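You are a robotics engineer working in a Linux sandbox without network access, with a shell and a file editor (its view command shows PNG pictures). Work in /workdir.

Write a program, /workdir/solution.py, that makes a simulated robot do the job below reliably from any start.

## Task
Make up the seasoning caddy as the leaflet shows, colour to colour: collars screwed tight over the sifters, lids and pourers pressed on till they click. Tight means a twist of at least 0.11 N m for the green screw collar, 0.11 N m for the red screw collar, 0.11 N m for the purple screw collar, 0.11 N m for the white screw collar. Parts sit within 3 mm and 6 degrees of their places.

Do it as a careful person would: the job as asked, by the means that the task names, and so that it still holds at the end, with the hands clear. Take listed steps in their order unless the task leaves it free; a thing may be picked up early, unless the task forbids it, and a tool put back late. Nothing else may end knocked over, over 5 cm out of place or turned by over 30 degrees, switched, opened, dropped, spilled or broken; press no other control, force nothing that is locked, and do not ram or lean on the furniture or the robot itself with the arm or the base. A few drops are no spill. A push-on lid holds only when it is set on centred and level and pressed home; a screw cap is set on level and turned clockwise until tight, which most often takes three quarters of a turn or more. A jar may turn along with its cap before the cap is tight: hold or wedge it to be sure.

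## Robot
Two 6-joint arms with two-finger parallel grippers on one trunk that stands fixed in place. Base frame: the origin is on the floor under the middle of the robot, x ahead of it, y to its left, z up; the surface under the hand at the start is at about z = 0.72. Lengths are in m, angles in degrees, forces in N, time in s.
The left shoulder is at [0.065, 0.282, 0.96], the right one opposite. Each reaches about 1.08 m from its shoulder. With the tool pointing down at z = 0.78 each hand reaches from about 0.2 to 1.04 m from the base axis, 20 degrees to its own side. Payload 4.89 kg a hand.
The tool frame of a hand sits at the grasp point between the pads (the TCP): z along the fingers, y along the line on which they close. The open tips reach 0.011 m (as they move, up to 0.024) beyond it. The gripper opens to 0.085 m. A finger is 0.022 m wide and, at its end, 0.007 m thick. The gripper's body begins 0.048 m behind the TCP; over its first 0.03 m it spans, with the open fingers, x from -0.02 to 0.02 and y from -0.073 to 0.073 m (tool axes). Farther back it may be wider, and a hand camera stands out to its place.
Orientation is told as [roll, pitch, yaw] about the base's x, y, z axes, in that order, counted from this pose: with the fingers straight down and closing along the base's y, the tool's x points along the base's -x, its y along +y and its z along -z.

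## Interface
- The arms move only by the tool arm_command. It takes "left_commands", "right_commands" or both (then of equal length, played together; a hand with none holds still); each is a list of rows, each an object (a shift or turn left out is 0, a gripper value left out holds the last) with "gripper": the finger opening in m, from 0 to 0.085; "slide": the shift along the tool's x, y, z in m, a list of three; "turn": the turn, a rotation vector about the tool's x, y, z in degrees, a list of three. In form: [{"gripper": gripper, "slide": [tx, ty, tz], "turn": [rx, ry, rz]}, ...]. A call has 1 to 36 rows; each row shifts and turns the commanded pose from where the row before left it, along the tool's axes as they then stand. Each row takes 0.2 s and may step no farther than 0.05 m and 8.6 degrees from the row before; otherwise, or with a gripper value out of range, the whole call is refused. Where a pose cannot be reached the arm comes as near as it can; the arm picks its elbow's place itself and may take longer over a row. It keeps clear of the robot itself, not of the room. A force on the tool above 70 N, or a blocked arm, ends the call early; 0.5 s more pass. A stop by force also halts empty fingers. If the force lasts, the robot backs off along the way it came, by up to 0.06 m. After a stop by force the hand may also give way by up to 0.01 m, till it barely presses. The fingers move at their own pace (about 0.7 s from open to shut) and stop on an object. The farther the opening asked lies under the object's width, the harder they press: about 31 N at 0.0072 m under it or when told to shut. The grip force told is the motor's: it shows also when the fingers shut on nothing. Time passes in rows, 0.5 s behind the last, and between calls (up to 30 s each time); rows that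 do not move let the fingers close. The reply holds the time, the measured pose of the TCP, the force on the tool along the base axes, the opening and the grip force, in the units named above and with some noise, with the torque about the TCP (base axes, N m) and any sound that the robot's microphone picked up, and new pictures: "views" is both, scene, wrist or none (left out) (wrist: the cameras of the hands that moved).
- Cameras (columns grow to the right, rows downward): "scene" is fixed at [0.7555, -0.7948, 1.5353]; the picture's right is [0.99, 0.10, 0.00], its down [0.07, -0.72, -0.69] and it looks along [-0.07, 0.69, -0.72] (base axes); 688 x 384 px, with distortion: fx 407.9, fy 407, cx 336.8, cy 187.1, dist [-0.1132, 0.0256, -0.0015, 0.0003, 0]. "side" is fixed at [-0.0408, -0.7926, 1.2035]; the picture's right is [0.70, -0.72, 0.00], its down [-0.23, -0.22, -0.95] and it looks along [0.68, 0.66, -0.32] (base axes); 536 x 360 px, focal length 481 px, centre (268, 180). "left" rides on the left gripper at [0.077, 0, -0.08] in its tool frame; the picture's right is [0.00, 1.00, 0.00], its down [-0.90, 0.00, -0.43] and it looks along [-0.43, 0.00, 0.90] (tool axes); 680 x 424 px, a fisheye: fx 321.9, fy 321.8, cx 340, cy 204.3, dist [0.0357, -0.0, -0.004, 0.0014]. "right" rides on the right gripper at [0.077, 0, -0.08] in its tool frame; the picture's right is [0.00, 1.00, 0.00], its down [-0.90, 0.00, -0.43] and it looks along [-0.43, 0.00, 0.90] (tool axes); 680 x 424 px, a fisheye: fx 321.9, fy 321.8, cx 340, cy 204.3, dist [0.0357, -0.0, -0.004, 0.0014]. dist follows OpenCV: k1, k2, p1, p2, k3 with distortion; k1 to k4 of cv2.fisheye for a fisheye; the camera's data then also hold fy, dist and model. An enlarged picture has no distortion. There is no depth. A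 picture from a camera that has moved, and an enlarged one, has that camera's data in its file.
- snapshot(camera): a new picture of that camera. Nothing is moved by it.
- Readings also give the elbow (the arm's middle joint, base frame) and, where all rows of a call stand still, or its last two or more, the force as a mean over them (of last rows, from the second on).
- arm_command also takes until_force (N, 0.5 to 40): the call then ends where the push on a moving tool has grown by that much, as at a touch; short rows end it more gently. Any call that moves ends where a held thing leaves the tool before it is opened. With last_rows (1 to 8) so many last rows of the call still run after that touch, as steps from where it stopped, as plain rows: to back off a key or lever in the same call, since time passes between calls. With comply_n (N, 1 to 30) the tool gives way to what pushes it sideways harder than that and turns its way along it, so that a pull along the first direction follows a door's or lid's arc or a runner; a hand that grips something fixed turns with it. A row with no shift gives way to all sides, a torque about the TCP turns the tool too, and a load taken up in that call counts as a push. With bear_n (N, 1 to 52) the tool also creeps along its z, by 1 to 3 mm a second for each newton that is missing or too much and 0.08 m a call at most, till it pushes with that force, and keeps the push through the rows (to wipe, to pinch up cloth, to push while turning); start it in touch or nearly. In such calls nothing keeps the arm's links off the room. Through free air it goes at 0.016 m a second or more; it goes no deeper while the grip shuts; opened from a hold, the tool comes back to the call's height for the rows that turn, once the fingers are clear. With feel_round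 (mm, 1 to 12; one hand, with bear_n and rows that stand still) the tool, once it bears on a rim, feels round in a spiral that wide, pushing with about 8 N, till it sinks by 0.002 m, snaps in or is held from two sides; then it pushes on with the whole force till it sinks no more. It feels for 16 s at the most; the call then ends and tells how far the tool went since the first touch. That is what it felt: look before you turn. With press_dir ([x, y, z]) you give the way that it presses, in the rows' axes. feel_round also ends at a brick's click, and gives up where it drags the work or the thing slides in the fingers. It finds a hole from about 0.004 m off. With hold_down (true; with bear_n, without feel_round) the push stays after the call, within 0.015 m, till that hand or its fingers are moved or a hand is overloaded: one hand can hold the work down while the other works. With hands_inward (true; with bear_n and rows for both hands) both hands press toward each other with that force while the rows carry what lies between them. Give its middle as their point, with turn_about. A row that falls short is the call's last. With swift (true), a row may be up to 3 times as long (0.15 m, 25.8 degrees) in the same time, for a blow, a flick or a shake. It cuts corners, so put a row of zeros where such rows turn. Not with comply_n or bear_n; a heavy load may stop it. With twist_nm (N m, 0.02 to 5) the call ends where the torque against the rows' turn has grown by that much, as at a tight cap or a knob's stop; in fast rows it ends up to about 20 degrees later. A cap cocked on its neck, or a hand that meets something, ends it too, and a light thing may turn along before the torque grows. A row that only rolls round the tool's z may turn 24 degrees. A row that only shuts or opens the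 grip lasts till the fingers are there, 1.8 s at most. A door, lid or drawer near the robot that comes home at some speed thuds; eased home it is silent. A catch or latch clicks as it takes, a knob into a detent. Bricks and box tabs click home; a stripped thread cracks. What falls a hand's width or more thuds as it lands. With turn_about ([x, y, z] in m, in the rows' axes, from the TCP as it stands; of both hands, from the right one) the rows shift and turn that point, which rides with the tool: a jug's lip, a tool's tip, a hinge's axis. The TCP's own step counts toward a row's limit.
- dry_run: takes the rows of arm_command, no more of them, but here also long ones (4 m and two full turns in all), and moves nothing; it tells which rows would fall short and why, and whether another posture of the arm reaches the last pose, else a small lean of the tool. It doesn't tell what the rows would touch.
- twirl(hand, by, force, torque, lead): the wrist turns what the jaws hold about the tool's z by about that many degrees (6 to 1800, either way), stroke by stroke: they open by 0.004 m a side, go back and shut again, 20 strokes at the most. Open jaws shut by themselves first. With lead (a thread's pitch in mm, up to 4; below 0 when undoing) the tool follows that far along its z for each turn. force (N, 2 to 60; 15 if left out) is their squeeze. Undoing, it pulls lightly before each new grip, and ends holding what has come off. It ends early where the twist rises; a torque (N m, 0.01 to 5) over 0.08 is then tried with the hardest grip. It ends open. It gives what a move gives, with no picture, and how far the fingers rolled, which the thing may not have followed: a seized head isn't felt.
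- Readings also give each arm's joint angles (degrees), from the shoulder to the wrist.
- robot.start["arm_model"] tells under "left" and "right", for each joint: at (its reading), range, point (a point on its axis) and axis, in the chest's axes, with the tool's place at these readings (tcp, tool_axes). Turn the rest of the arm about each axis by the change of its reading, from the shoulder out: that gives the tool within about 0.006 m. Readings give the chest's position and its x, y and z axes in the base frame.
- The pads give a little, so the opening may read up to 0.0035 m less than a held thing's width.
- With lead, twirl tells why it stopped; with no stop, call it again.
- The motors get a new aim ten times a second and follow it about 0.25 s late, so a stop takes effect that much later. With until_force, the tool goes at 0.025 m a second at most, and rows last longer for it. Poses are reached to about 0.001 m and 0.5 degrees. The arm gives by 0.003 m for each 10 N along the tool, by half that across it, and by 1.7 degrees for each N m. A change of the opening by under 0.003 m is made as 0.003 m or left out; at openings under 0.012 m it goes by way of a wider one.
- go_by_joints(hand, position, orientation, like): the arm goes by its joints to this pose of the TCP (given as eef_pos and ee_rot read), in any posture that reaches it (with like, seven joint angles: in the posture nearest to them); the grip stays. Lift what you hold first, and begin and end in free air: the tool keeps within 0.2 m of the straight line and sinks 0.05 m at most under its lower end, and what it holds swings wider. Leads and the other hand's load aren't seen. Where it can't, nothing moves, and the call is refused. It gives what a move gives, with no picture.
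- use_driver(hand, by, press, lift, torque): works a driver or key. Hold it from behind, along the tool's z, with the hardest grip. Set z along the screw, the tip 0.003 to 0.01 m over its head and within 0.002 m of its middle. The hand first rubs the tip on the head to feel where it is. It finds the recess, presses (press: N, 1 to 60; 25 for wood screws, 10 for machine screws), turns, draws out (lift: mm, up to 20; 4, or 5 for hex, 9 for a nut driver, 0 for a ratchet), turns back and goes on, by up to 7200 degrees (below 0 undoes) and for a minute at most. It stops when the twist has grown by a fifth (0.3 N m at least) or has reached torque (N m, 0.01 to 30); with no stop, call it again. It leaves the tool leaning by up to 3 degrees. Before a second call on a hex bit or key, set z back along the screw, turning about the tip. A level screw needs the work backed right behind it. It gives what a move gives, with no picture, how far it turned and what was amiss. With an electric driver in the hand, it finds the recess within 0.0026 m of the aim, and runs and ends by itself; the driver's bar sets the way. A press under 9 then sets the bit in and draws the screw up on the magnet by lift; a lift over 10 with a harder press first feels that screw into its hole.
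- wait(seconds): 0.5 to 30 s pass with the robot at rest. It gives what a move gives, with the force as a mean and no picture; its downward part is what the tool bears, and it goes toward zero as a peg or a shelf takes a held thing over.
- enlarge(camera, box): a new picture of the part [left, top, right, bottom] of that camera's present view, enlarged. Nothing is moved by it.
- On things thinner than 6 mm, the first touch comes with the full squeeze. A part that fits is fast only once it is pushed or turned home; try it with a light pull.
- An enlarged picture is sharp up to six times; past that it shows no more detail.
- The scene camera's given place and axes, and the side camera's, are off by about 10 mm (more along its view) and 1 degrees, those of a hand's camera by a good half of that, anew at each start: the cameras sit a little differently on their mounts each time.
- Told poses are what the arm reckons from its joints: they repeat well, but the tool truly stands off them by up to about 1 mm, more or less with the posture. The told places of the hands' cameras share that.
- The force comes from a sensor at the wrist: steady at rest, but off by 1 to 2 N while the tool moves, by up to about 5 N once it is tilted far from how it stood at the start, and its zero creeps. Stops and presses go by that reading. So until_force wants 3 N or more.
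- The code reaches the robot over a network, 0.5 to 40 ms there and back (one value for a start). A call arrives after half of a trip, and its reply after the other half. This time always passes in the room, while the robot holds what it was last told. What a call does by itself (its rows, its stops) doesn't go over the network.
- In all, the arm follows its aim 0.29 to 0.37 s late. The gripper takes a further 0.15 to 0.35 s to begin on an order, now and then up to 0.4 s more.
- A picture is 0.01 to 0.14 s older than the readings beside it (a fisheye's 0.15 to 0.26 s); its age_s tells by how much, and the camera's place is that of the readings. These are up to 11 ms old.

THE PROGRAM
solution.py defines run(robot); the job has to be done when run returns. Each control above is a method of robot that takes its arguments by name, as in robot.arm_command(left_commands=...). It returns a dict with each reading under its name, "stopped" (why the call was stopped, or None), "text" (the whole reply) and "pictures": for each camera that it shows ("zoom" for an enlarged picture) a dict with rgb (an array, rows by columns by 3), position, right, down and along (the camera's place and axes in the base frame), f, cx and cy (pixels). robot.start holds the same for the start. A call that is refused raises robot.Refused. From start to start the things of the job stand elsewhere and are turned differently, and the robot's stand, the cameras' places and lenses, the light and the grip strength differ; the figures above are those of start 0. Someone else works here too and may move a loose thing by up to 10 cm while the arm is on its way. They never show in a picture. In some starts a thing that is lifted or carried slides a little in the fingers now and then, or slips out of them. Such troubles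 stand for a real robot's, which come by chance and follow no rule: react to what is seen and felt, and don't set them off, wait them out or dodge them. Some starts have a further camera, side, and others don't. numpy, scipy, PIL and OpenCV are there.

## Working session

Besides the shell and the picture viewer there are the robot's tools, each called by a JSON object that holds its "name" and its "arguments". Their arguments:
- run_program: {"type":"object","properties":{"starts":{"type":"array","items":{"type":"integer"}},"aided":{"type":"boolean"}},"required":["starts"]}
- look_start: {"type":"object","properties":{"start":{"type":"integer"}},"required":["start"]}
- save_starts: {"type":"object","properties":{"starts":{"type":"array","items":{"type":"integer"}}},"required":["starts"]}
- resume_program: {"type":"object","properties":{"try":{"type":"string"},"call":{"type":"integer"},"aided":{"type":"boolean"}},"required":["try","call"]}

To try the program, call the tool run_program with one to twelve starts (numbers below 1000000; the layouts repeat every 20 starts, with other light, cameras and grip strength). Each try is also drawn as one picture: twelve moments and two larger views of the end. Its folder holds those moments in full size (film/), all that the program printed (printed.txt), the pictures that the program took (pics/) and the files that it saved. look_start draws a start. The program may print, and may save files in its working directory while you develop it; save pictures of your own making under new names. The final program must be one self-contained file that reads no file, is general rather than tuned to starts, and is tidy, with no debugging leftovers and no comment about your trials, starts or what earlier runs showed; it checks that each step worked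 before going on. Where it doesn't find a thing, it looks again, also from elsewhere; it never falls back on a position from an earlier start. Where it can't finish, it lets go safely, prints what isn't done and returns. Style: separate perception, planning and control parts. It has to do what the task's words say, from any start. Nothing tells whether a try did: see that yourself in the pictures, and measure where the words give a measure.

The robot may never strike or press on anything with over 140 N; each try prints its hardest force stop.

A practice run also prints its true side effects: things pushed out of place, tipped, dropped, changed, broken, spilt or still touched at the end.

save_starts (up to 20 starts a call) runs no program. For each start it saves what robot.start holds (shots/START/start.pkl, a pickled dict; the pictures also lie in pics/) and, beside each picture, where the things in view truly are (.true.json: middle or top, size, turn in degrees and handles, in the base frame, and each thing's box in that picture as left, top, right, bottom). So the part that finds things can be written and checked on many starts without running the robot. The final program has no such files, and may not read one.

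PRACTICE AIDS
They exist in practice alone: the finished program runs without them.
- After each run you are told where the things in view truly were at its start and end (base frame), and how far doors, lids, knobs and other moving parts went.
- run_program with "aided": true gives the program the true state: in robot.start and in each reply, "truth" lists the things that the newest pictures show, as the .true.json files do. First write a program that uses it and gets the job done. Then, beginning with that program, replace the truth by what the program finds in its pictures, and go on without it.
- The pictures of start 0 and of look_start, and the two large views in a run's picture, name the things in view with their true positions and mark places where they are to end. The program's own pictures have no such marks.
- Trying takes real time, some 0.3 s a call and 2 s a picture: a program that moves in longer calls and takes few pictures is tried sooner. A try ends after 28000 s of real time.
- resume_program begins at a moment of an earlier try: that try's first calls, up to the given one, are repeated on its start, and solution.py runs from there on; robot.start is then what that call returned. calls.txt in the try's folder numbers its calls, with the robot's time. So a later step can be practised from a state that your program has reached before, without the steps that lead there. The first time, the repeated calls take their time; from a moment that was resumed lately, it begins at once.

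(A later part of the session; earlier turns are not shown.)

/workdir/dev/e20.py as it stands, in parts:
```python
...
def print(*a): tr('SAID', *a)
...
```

```bash
cd /workdir; md5sum solution.py old/solution_h.py; export PYTHONPATH=$PYTHONPATH:dev; cat dev/ends.py; python3 dev/ends.py 041; ls; wc solution.py
```

```text
5c3403db6904e3716b7513227a9ebf51  solution.py
5c3403db6904e3716b7513227a9ebf51  old/solution_h.py
import cv2,glob,sys,numpy as np,re
run=sys.argv[1]; skip=sys.argv[2:]
rows=[]
for d in sorted(glob.glob(f'runs/{run}_start*'),key=lambda s:int(s.split('start')[1])):
    if d.split('start')[1] in skip: continue
    z=sorted(glob.glob(d+'/pics/*_zoom.png'),key=lambda s:int(re.findall(r'(\d+)_zoom',s)[0]))
    ims=[cv2.resize(cv2.imread(z[i]),(300,300),interpolation=cv2.INTER_AREA) for i in (-5,-1)]
    cv2.putText(ims[0],d.split('start')[1],(5,22),0,0.8,(0,255,255),2); rows.append(np.hstack(ims))
while len(rows)%3: rows.append(rows[0]*0)
cv2.imwrite('v/a.png',np.vstack([np.hstack(rows[i:i+3]) for i in range(0,len(rows),3)]))
build.sh
dev
old
pics
runs
shots
solution.py
src
start0
trace.txt
v
  2536  14411 121066 solution.py
```

View /workdir/v/a.png

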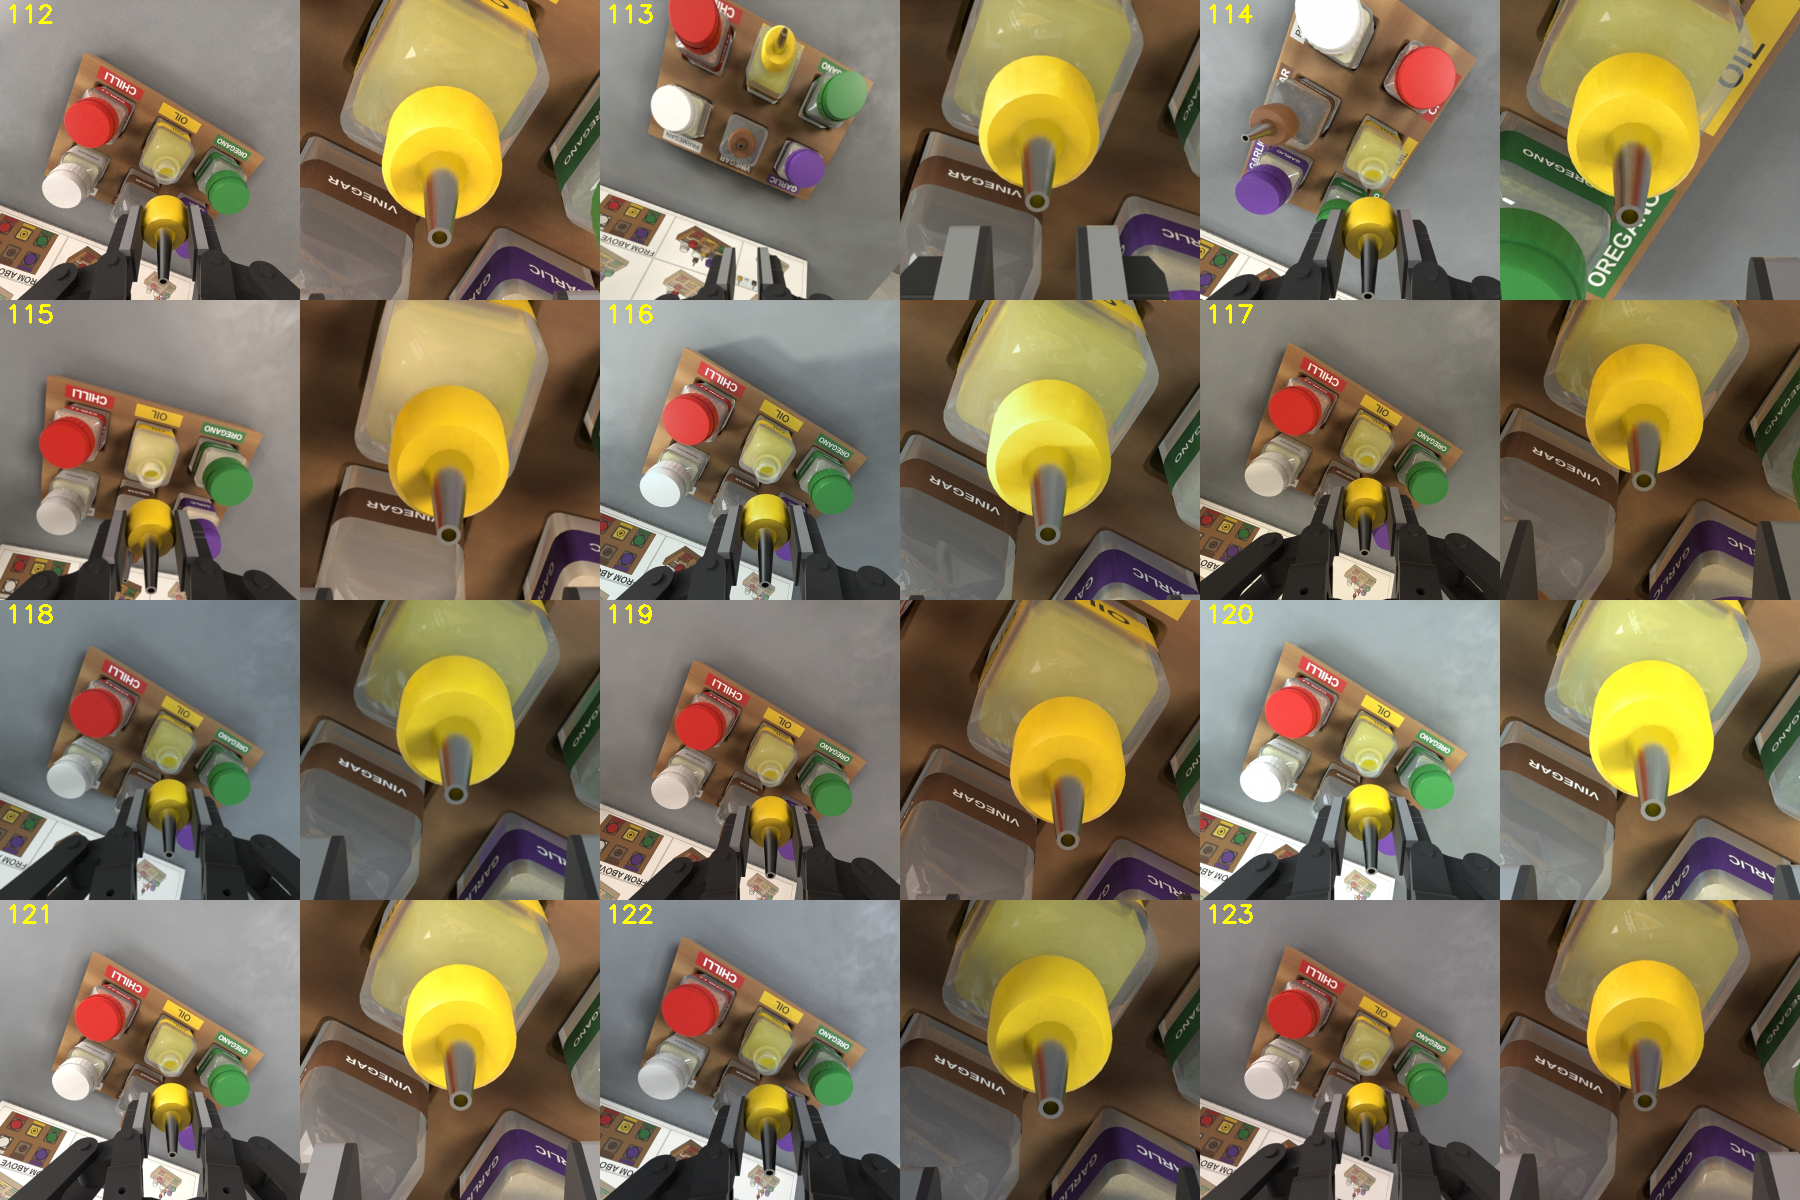

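```bash
cd /workdir; ls runs | grep 041; ls runs/041_start112; tail -n 30 runs/041_start113/printed.txt
```

```text
041_start112
041_start113
041_start114
041_start115
041_start116
041_start117
041_start118
041_start119
041_start120
041_start121
041_start122
041_start123
calls.txt
film
film.png
pics
printed.txt
solution.py
Trying again: the right arm was stopped: stopped in row 7 (right hand): the held thing left the tool; the commanded pose is now the measured one.
Trying again: the right arm was stopped: stopped in row 7 (right hand): the held thing left the tool; the commanded pose is now the measured one.
Trying again: the purple collar is not where it was.
Trying again: the purple lid has shifted in the fingers.
Trying again: the right arm was stopped: stopped in row 3 (right hand): the held thing left the tool; the commanded pose is now the measured one.
The caddy is made up.
```

```bash
cd /workdir; ls runs/041_start112/film; for d in runs/041_start*; do md5sum $d/solution.py; done; python3 -c "
import cv2,glob
for f in sorted(glob.glob('runs/041_start112/film/*'))+['runs/041_start112/film.png']: print(f, cv2.imread(f).shape if cv2.imread(f) is not None else None)"
```

```text
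00_0s.png
01_37s.png
02_104s.png
03_158s.png
04_224s.png
05_308s.png
06_482s.png
07_787s.png
08_1024s.png
09_1196s.png
10_1471s.png
11_1696s.png
5c3403db6904e3716b7513227a9ebf51  runs/041_start112/solution.py
5c3403db6904e3716b7513227a9ebf51  runs/041_start113/solution.py
5c3403db6904e3716b7513227a9ebf51  runs/041_start114/solution.py
5c3403db6904e3716b7513227a9ebf51  runs/041_start115/solution.py
5c3403db6904e3716b7513227a9ebf51  runs/041_start116/solution.py
5c3403db6904e3716b7513227a9ebf51  runs/041_start117/solution.py
5c3403db6904e3716b7513227a9ebf51  runs/041_start118/solution.py
5c3403db6904e3716b7513227a9ebf51  runs/041_start119/solution.py
5c3403db6904e3716b7513227a9ebf51  runs/041_start120/solution.py
5c3403db6904e3716b7513227a9ebf51  runs/041_start121/solution.py
5c3403db6904e3716b7513227a9ebf51  runs/041_start122/solution.py
5c3403db6904e3716b7513227a9ebf51  runs/041_start123/solution.py
runs/041_start112/film/00_0s.png (400, 640, 3)
runs/041_start112/film/01_37s.png (400, 640, 3)
runs/041_start112/film/02_104s.png (400, 640, 3)
runs/041_start112/film/03_158s.png (400, 640, 3)
runs/041_start112/film/04_224s.png (400, 640, 3)
runs/041_start112/film/05_308s.png (400, 640, 3)
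runs/041_start112/film/06_482s.png (400, 640, 3)
runs/041_start112/film/07_787s.png (400, 640, 3)
runs/041_start112/film/08_1024s.png (400, 640, 3)
runs/041_start112/film/09_1196s.png (400, 640, 3)
runs/041_start112/film/10_1471s.png (400, 640, 3)
runs/041_start112/film/11_1696s.png (400, 640, 3)
runs/041_start112/film.png (1000, 1280, 3)
```

View /workdir/runs/041_start113/film.png

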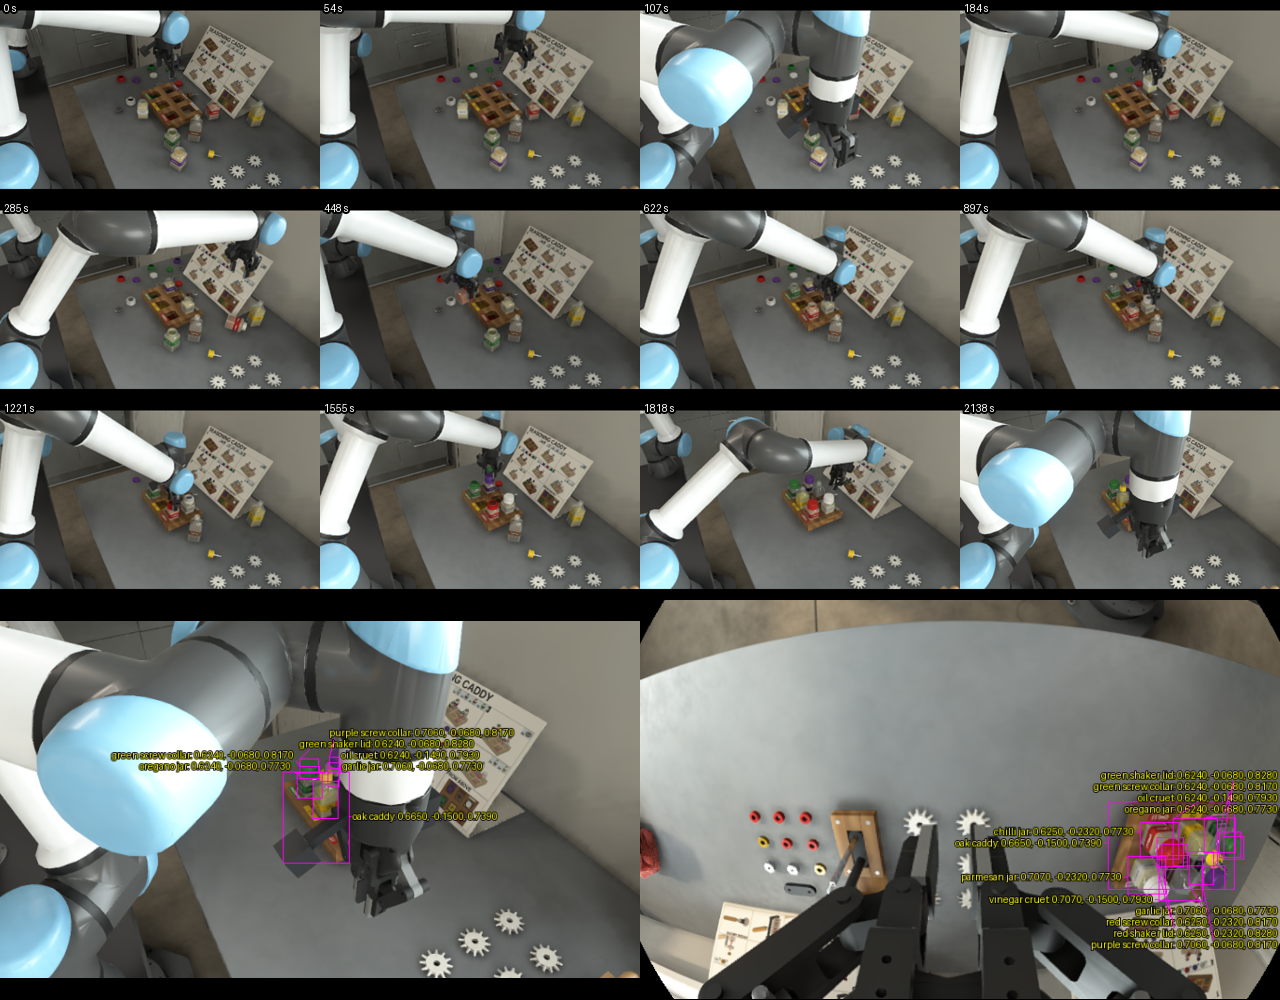

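```bash
cd /workdir; cat > dev/ends2.py <<'E'
import cv2,glob,sys,numpy as np,re
run=sys.argv[1]; tiles=[]
for d in sorted(glob.glob(f'runs/{run}_start*'),key=lambda s:int(s.split('start')[1])):
    z=sorted(glob.glob(d+'/pics/*_zoom.png'),key=lambda s:int(re.findall(r'(\d+)_zoom',s)[0]))
    ims=[cv2.resize(cv2.imread(f),(150,150),interpolation=cv2.INTER_AREA) for f in z[-13:]]
    cv2.putText(ims[0],d.split('start')[1],(5,22),0,0.8,(0,255,255),2); tiles.append(np.hstack(ims))
cv2.imwrite('v/b.png',np.vstack(tiles))
E
python3 dev/ends2.py 041
```

```text
(no output)
```

View /workdir/v/b.png

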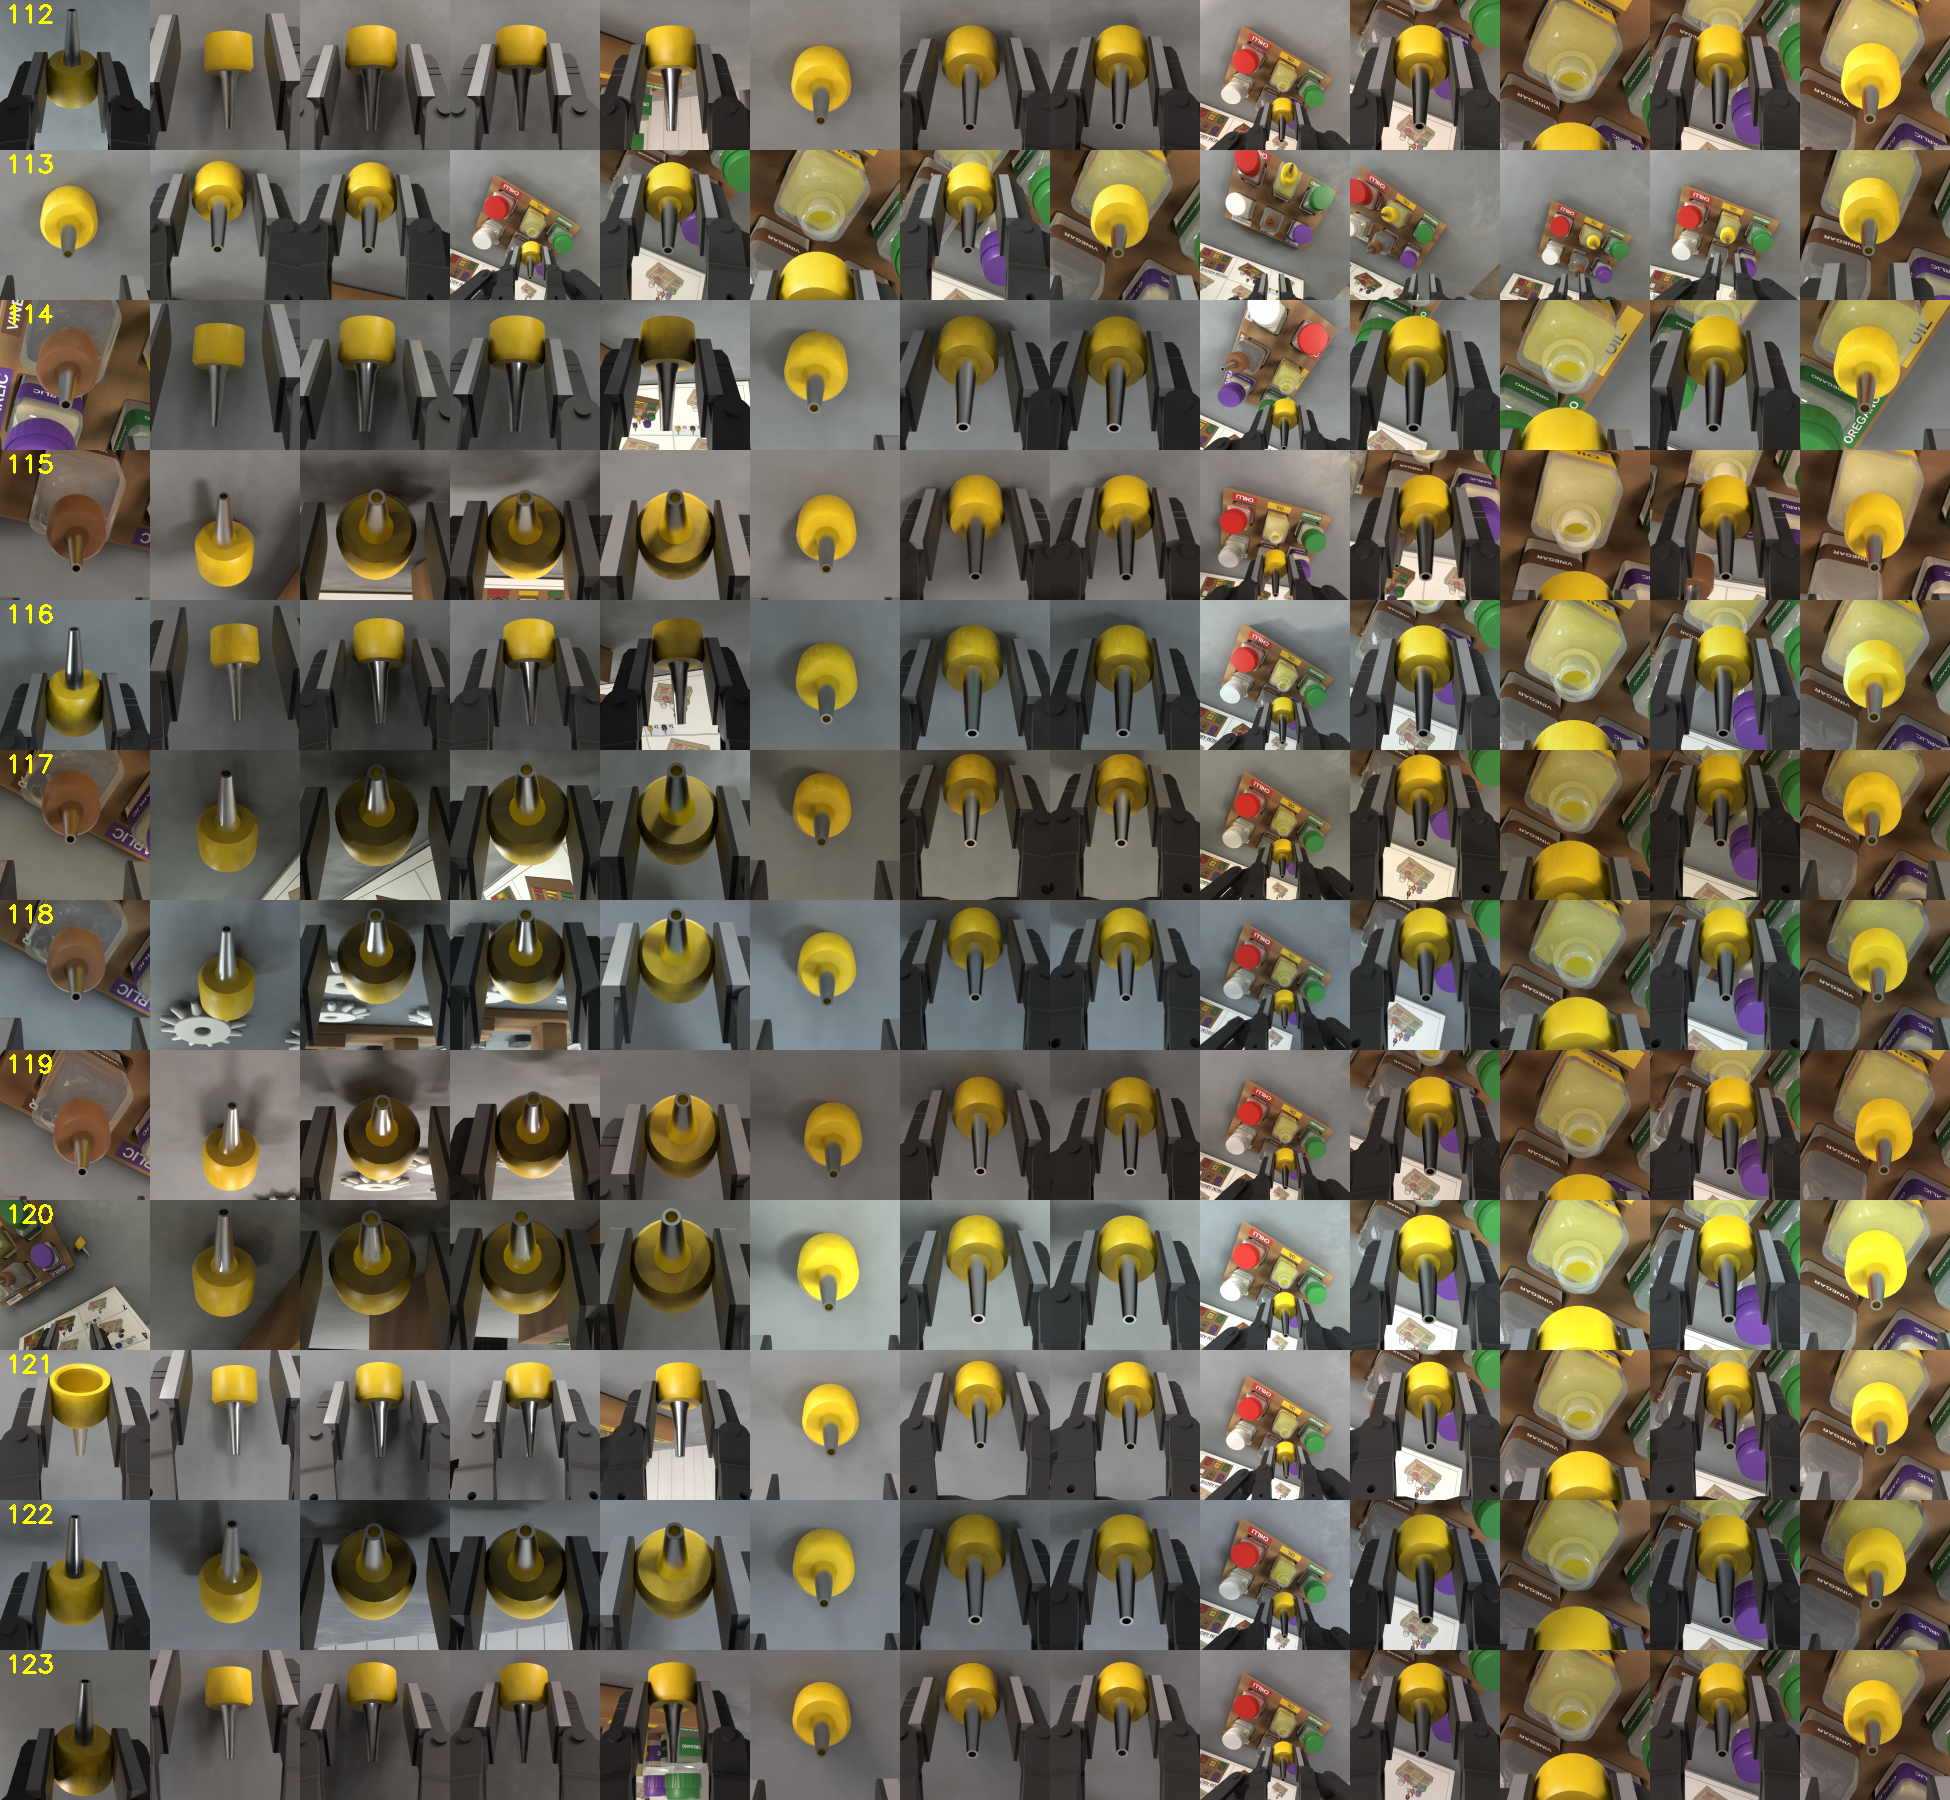

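```bash
cd /workdir; python3 - <<'E'
import cv2,glob,numpy as np,re
tiles=[]
for s in (112,116,120,121,122,123):
    z=sorted(glob.glob(f'runs/041_start{s}/pics/*_zoom.png'),key=lambda s:int(re.findall(r'(\d+)_zoom',s)[0]))
    ims=[cv2.resize(cv2.imread(f),(220,220),interpolation=cv2.INTER_AREA) for f in z[-21:-13]]
    cv2.putText(ims[0],str(s),(5,22),0,0.8,(0,255,255),2); tiles.append(np.hstack(ims))
cv2.imwrite('v/b.png',np.vstack(tiles))
E
grep -n -i "open(\|imwrite\|truth\|pickle" solution.py | head; grep -n "TIGHT\|TORQUE" solution.py | head
```

```text
2235:TIGHTENING_TORQUE = 0.25  # N m; a good margin over the twist that counts as tight
2413:        tight = arm.twirl(1260, TIGHTENING_TORQUE)
2421:    arm.twirl(-1080, 4 * TIGHTENING_TORQUE)
```

View /workdir/v/b.png

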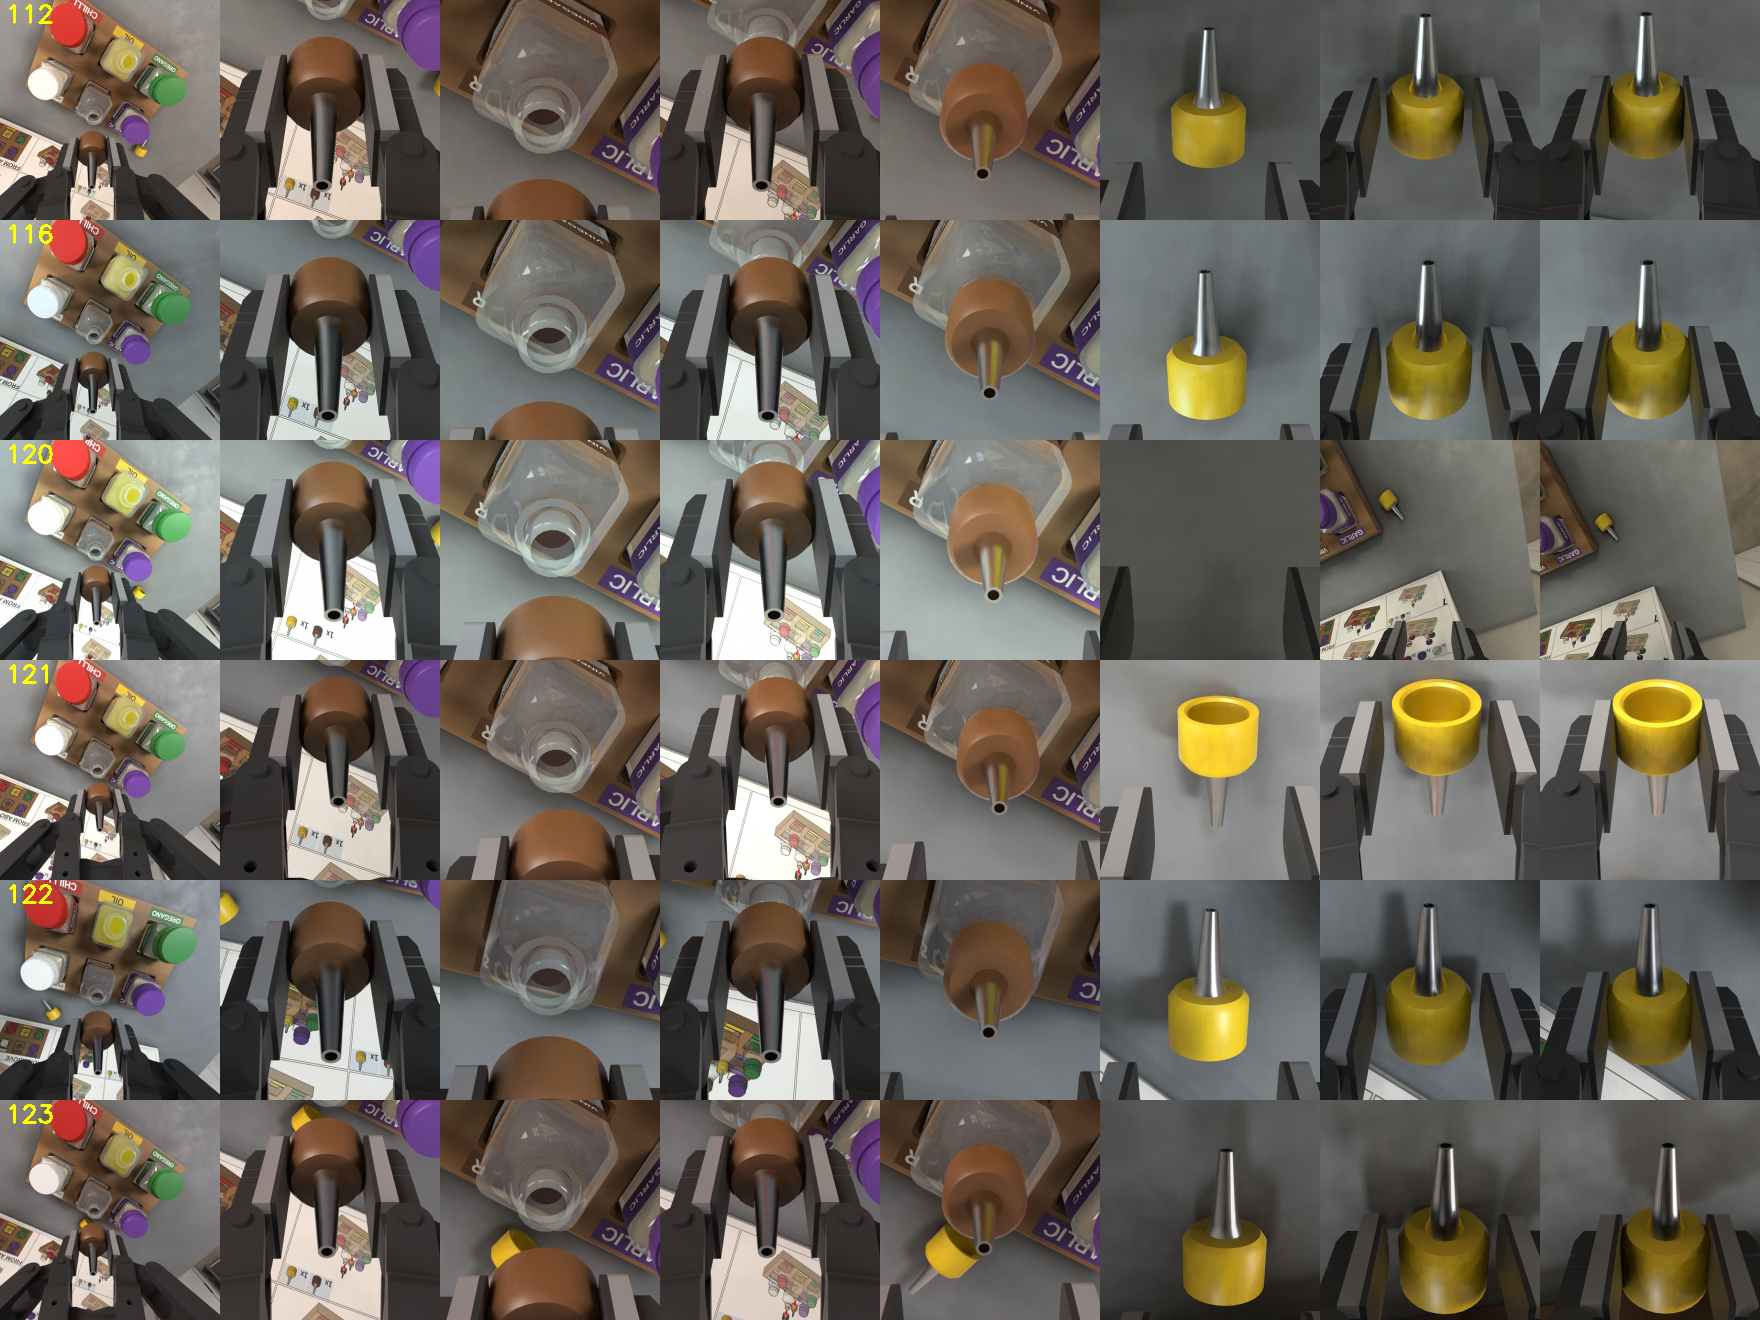

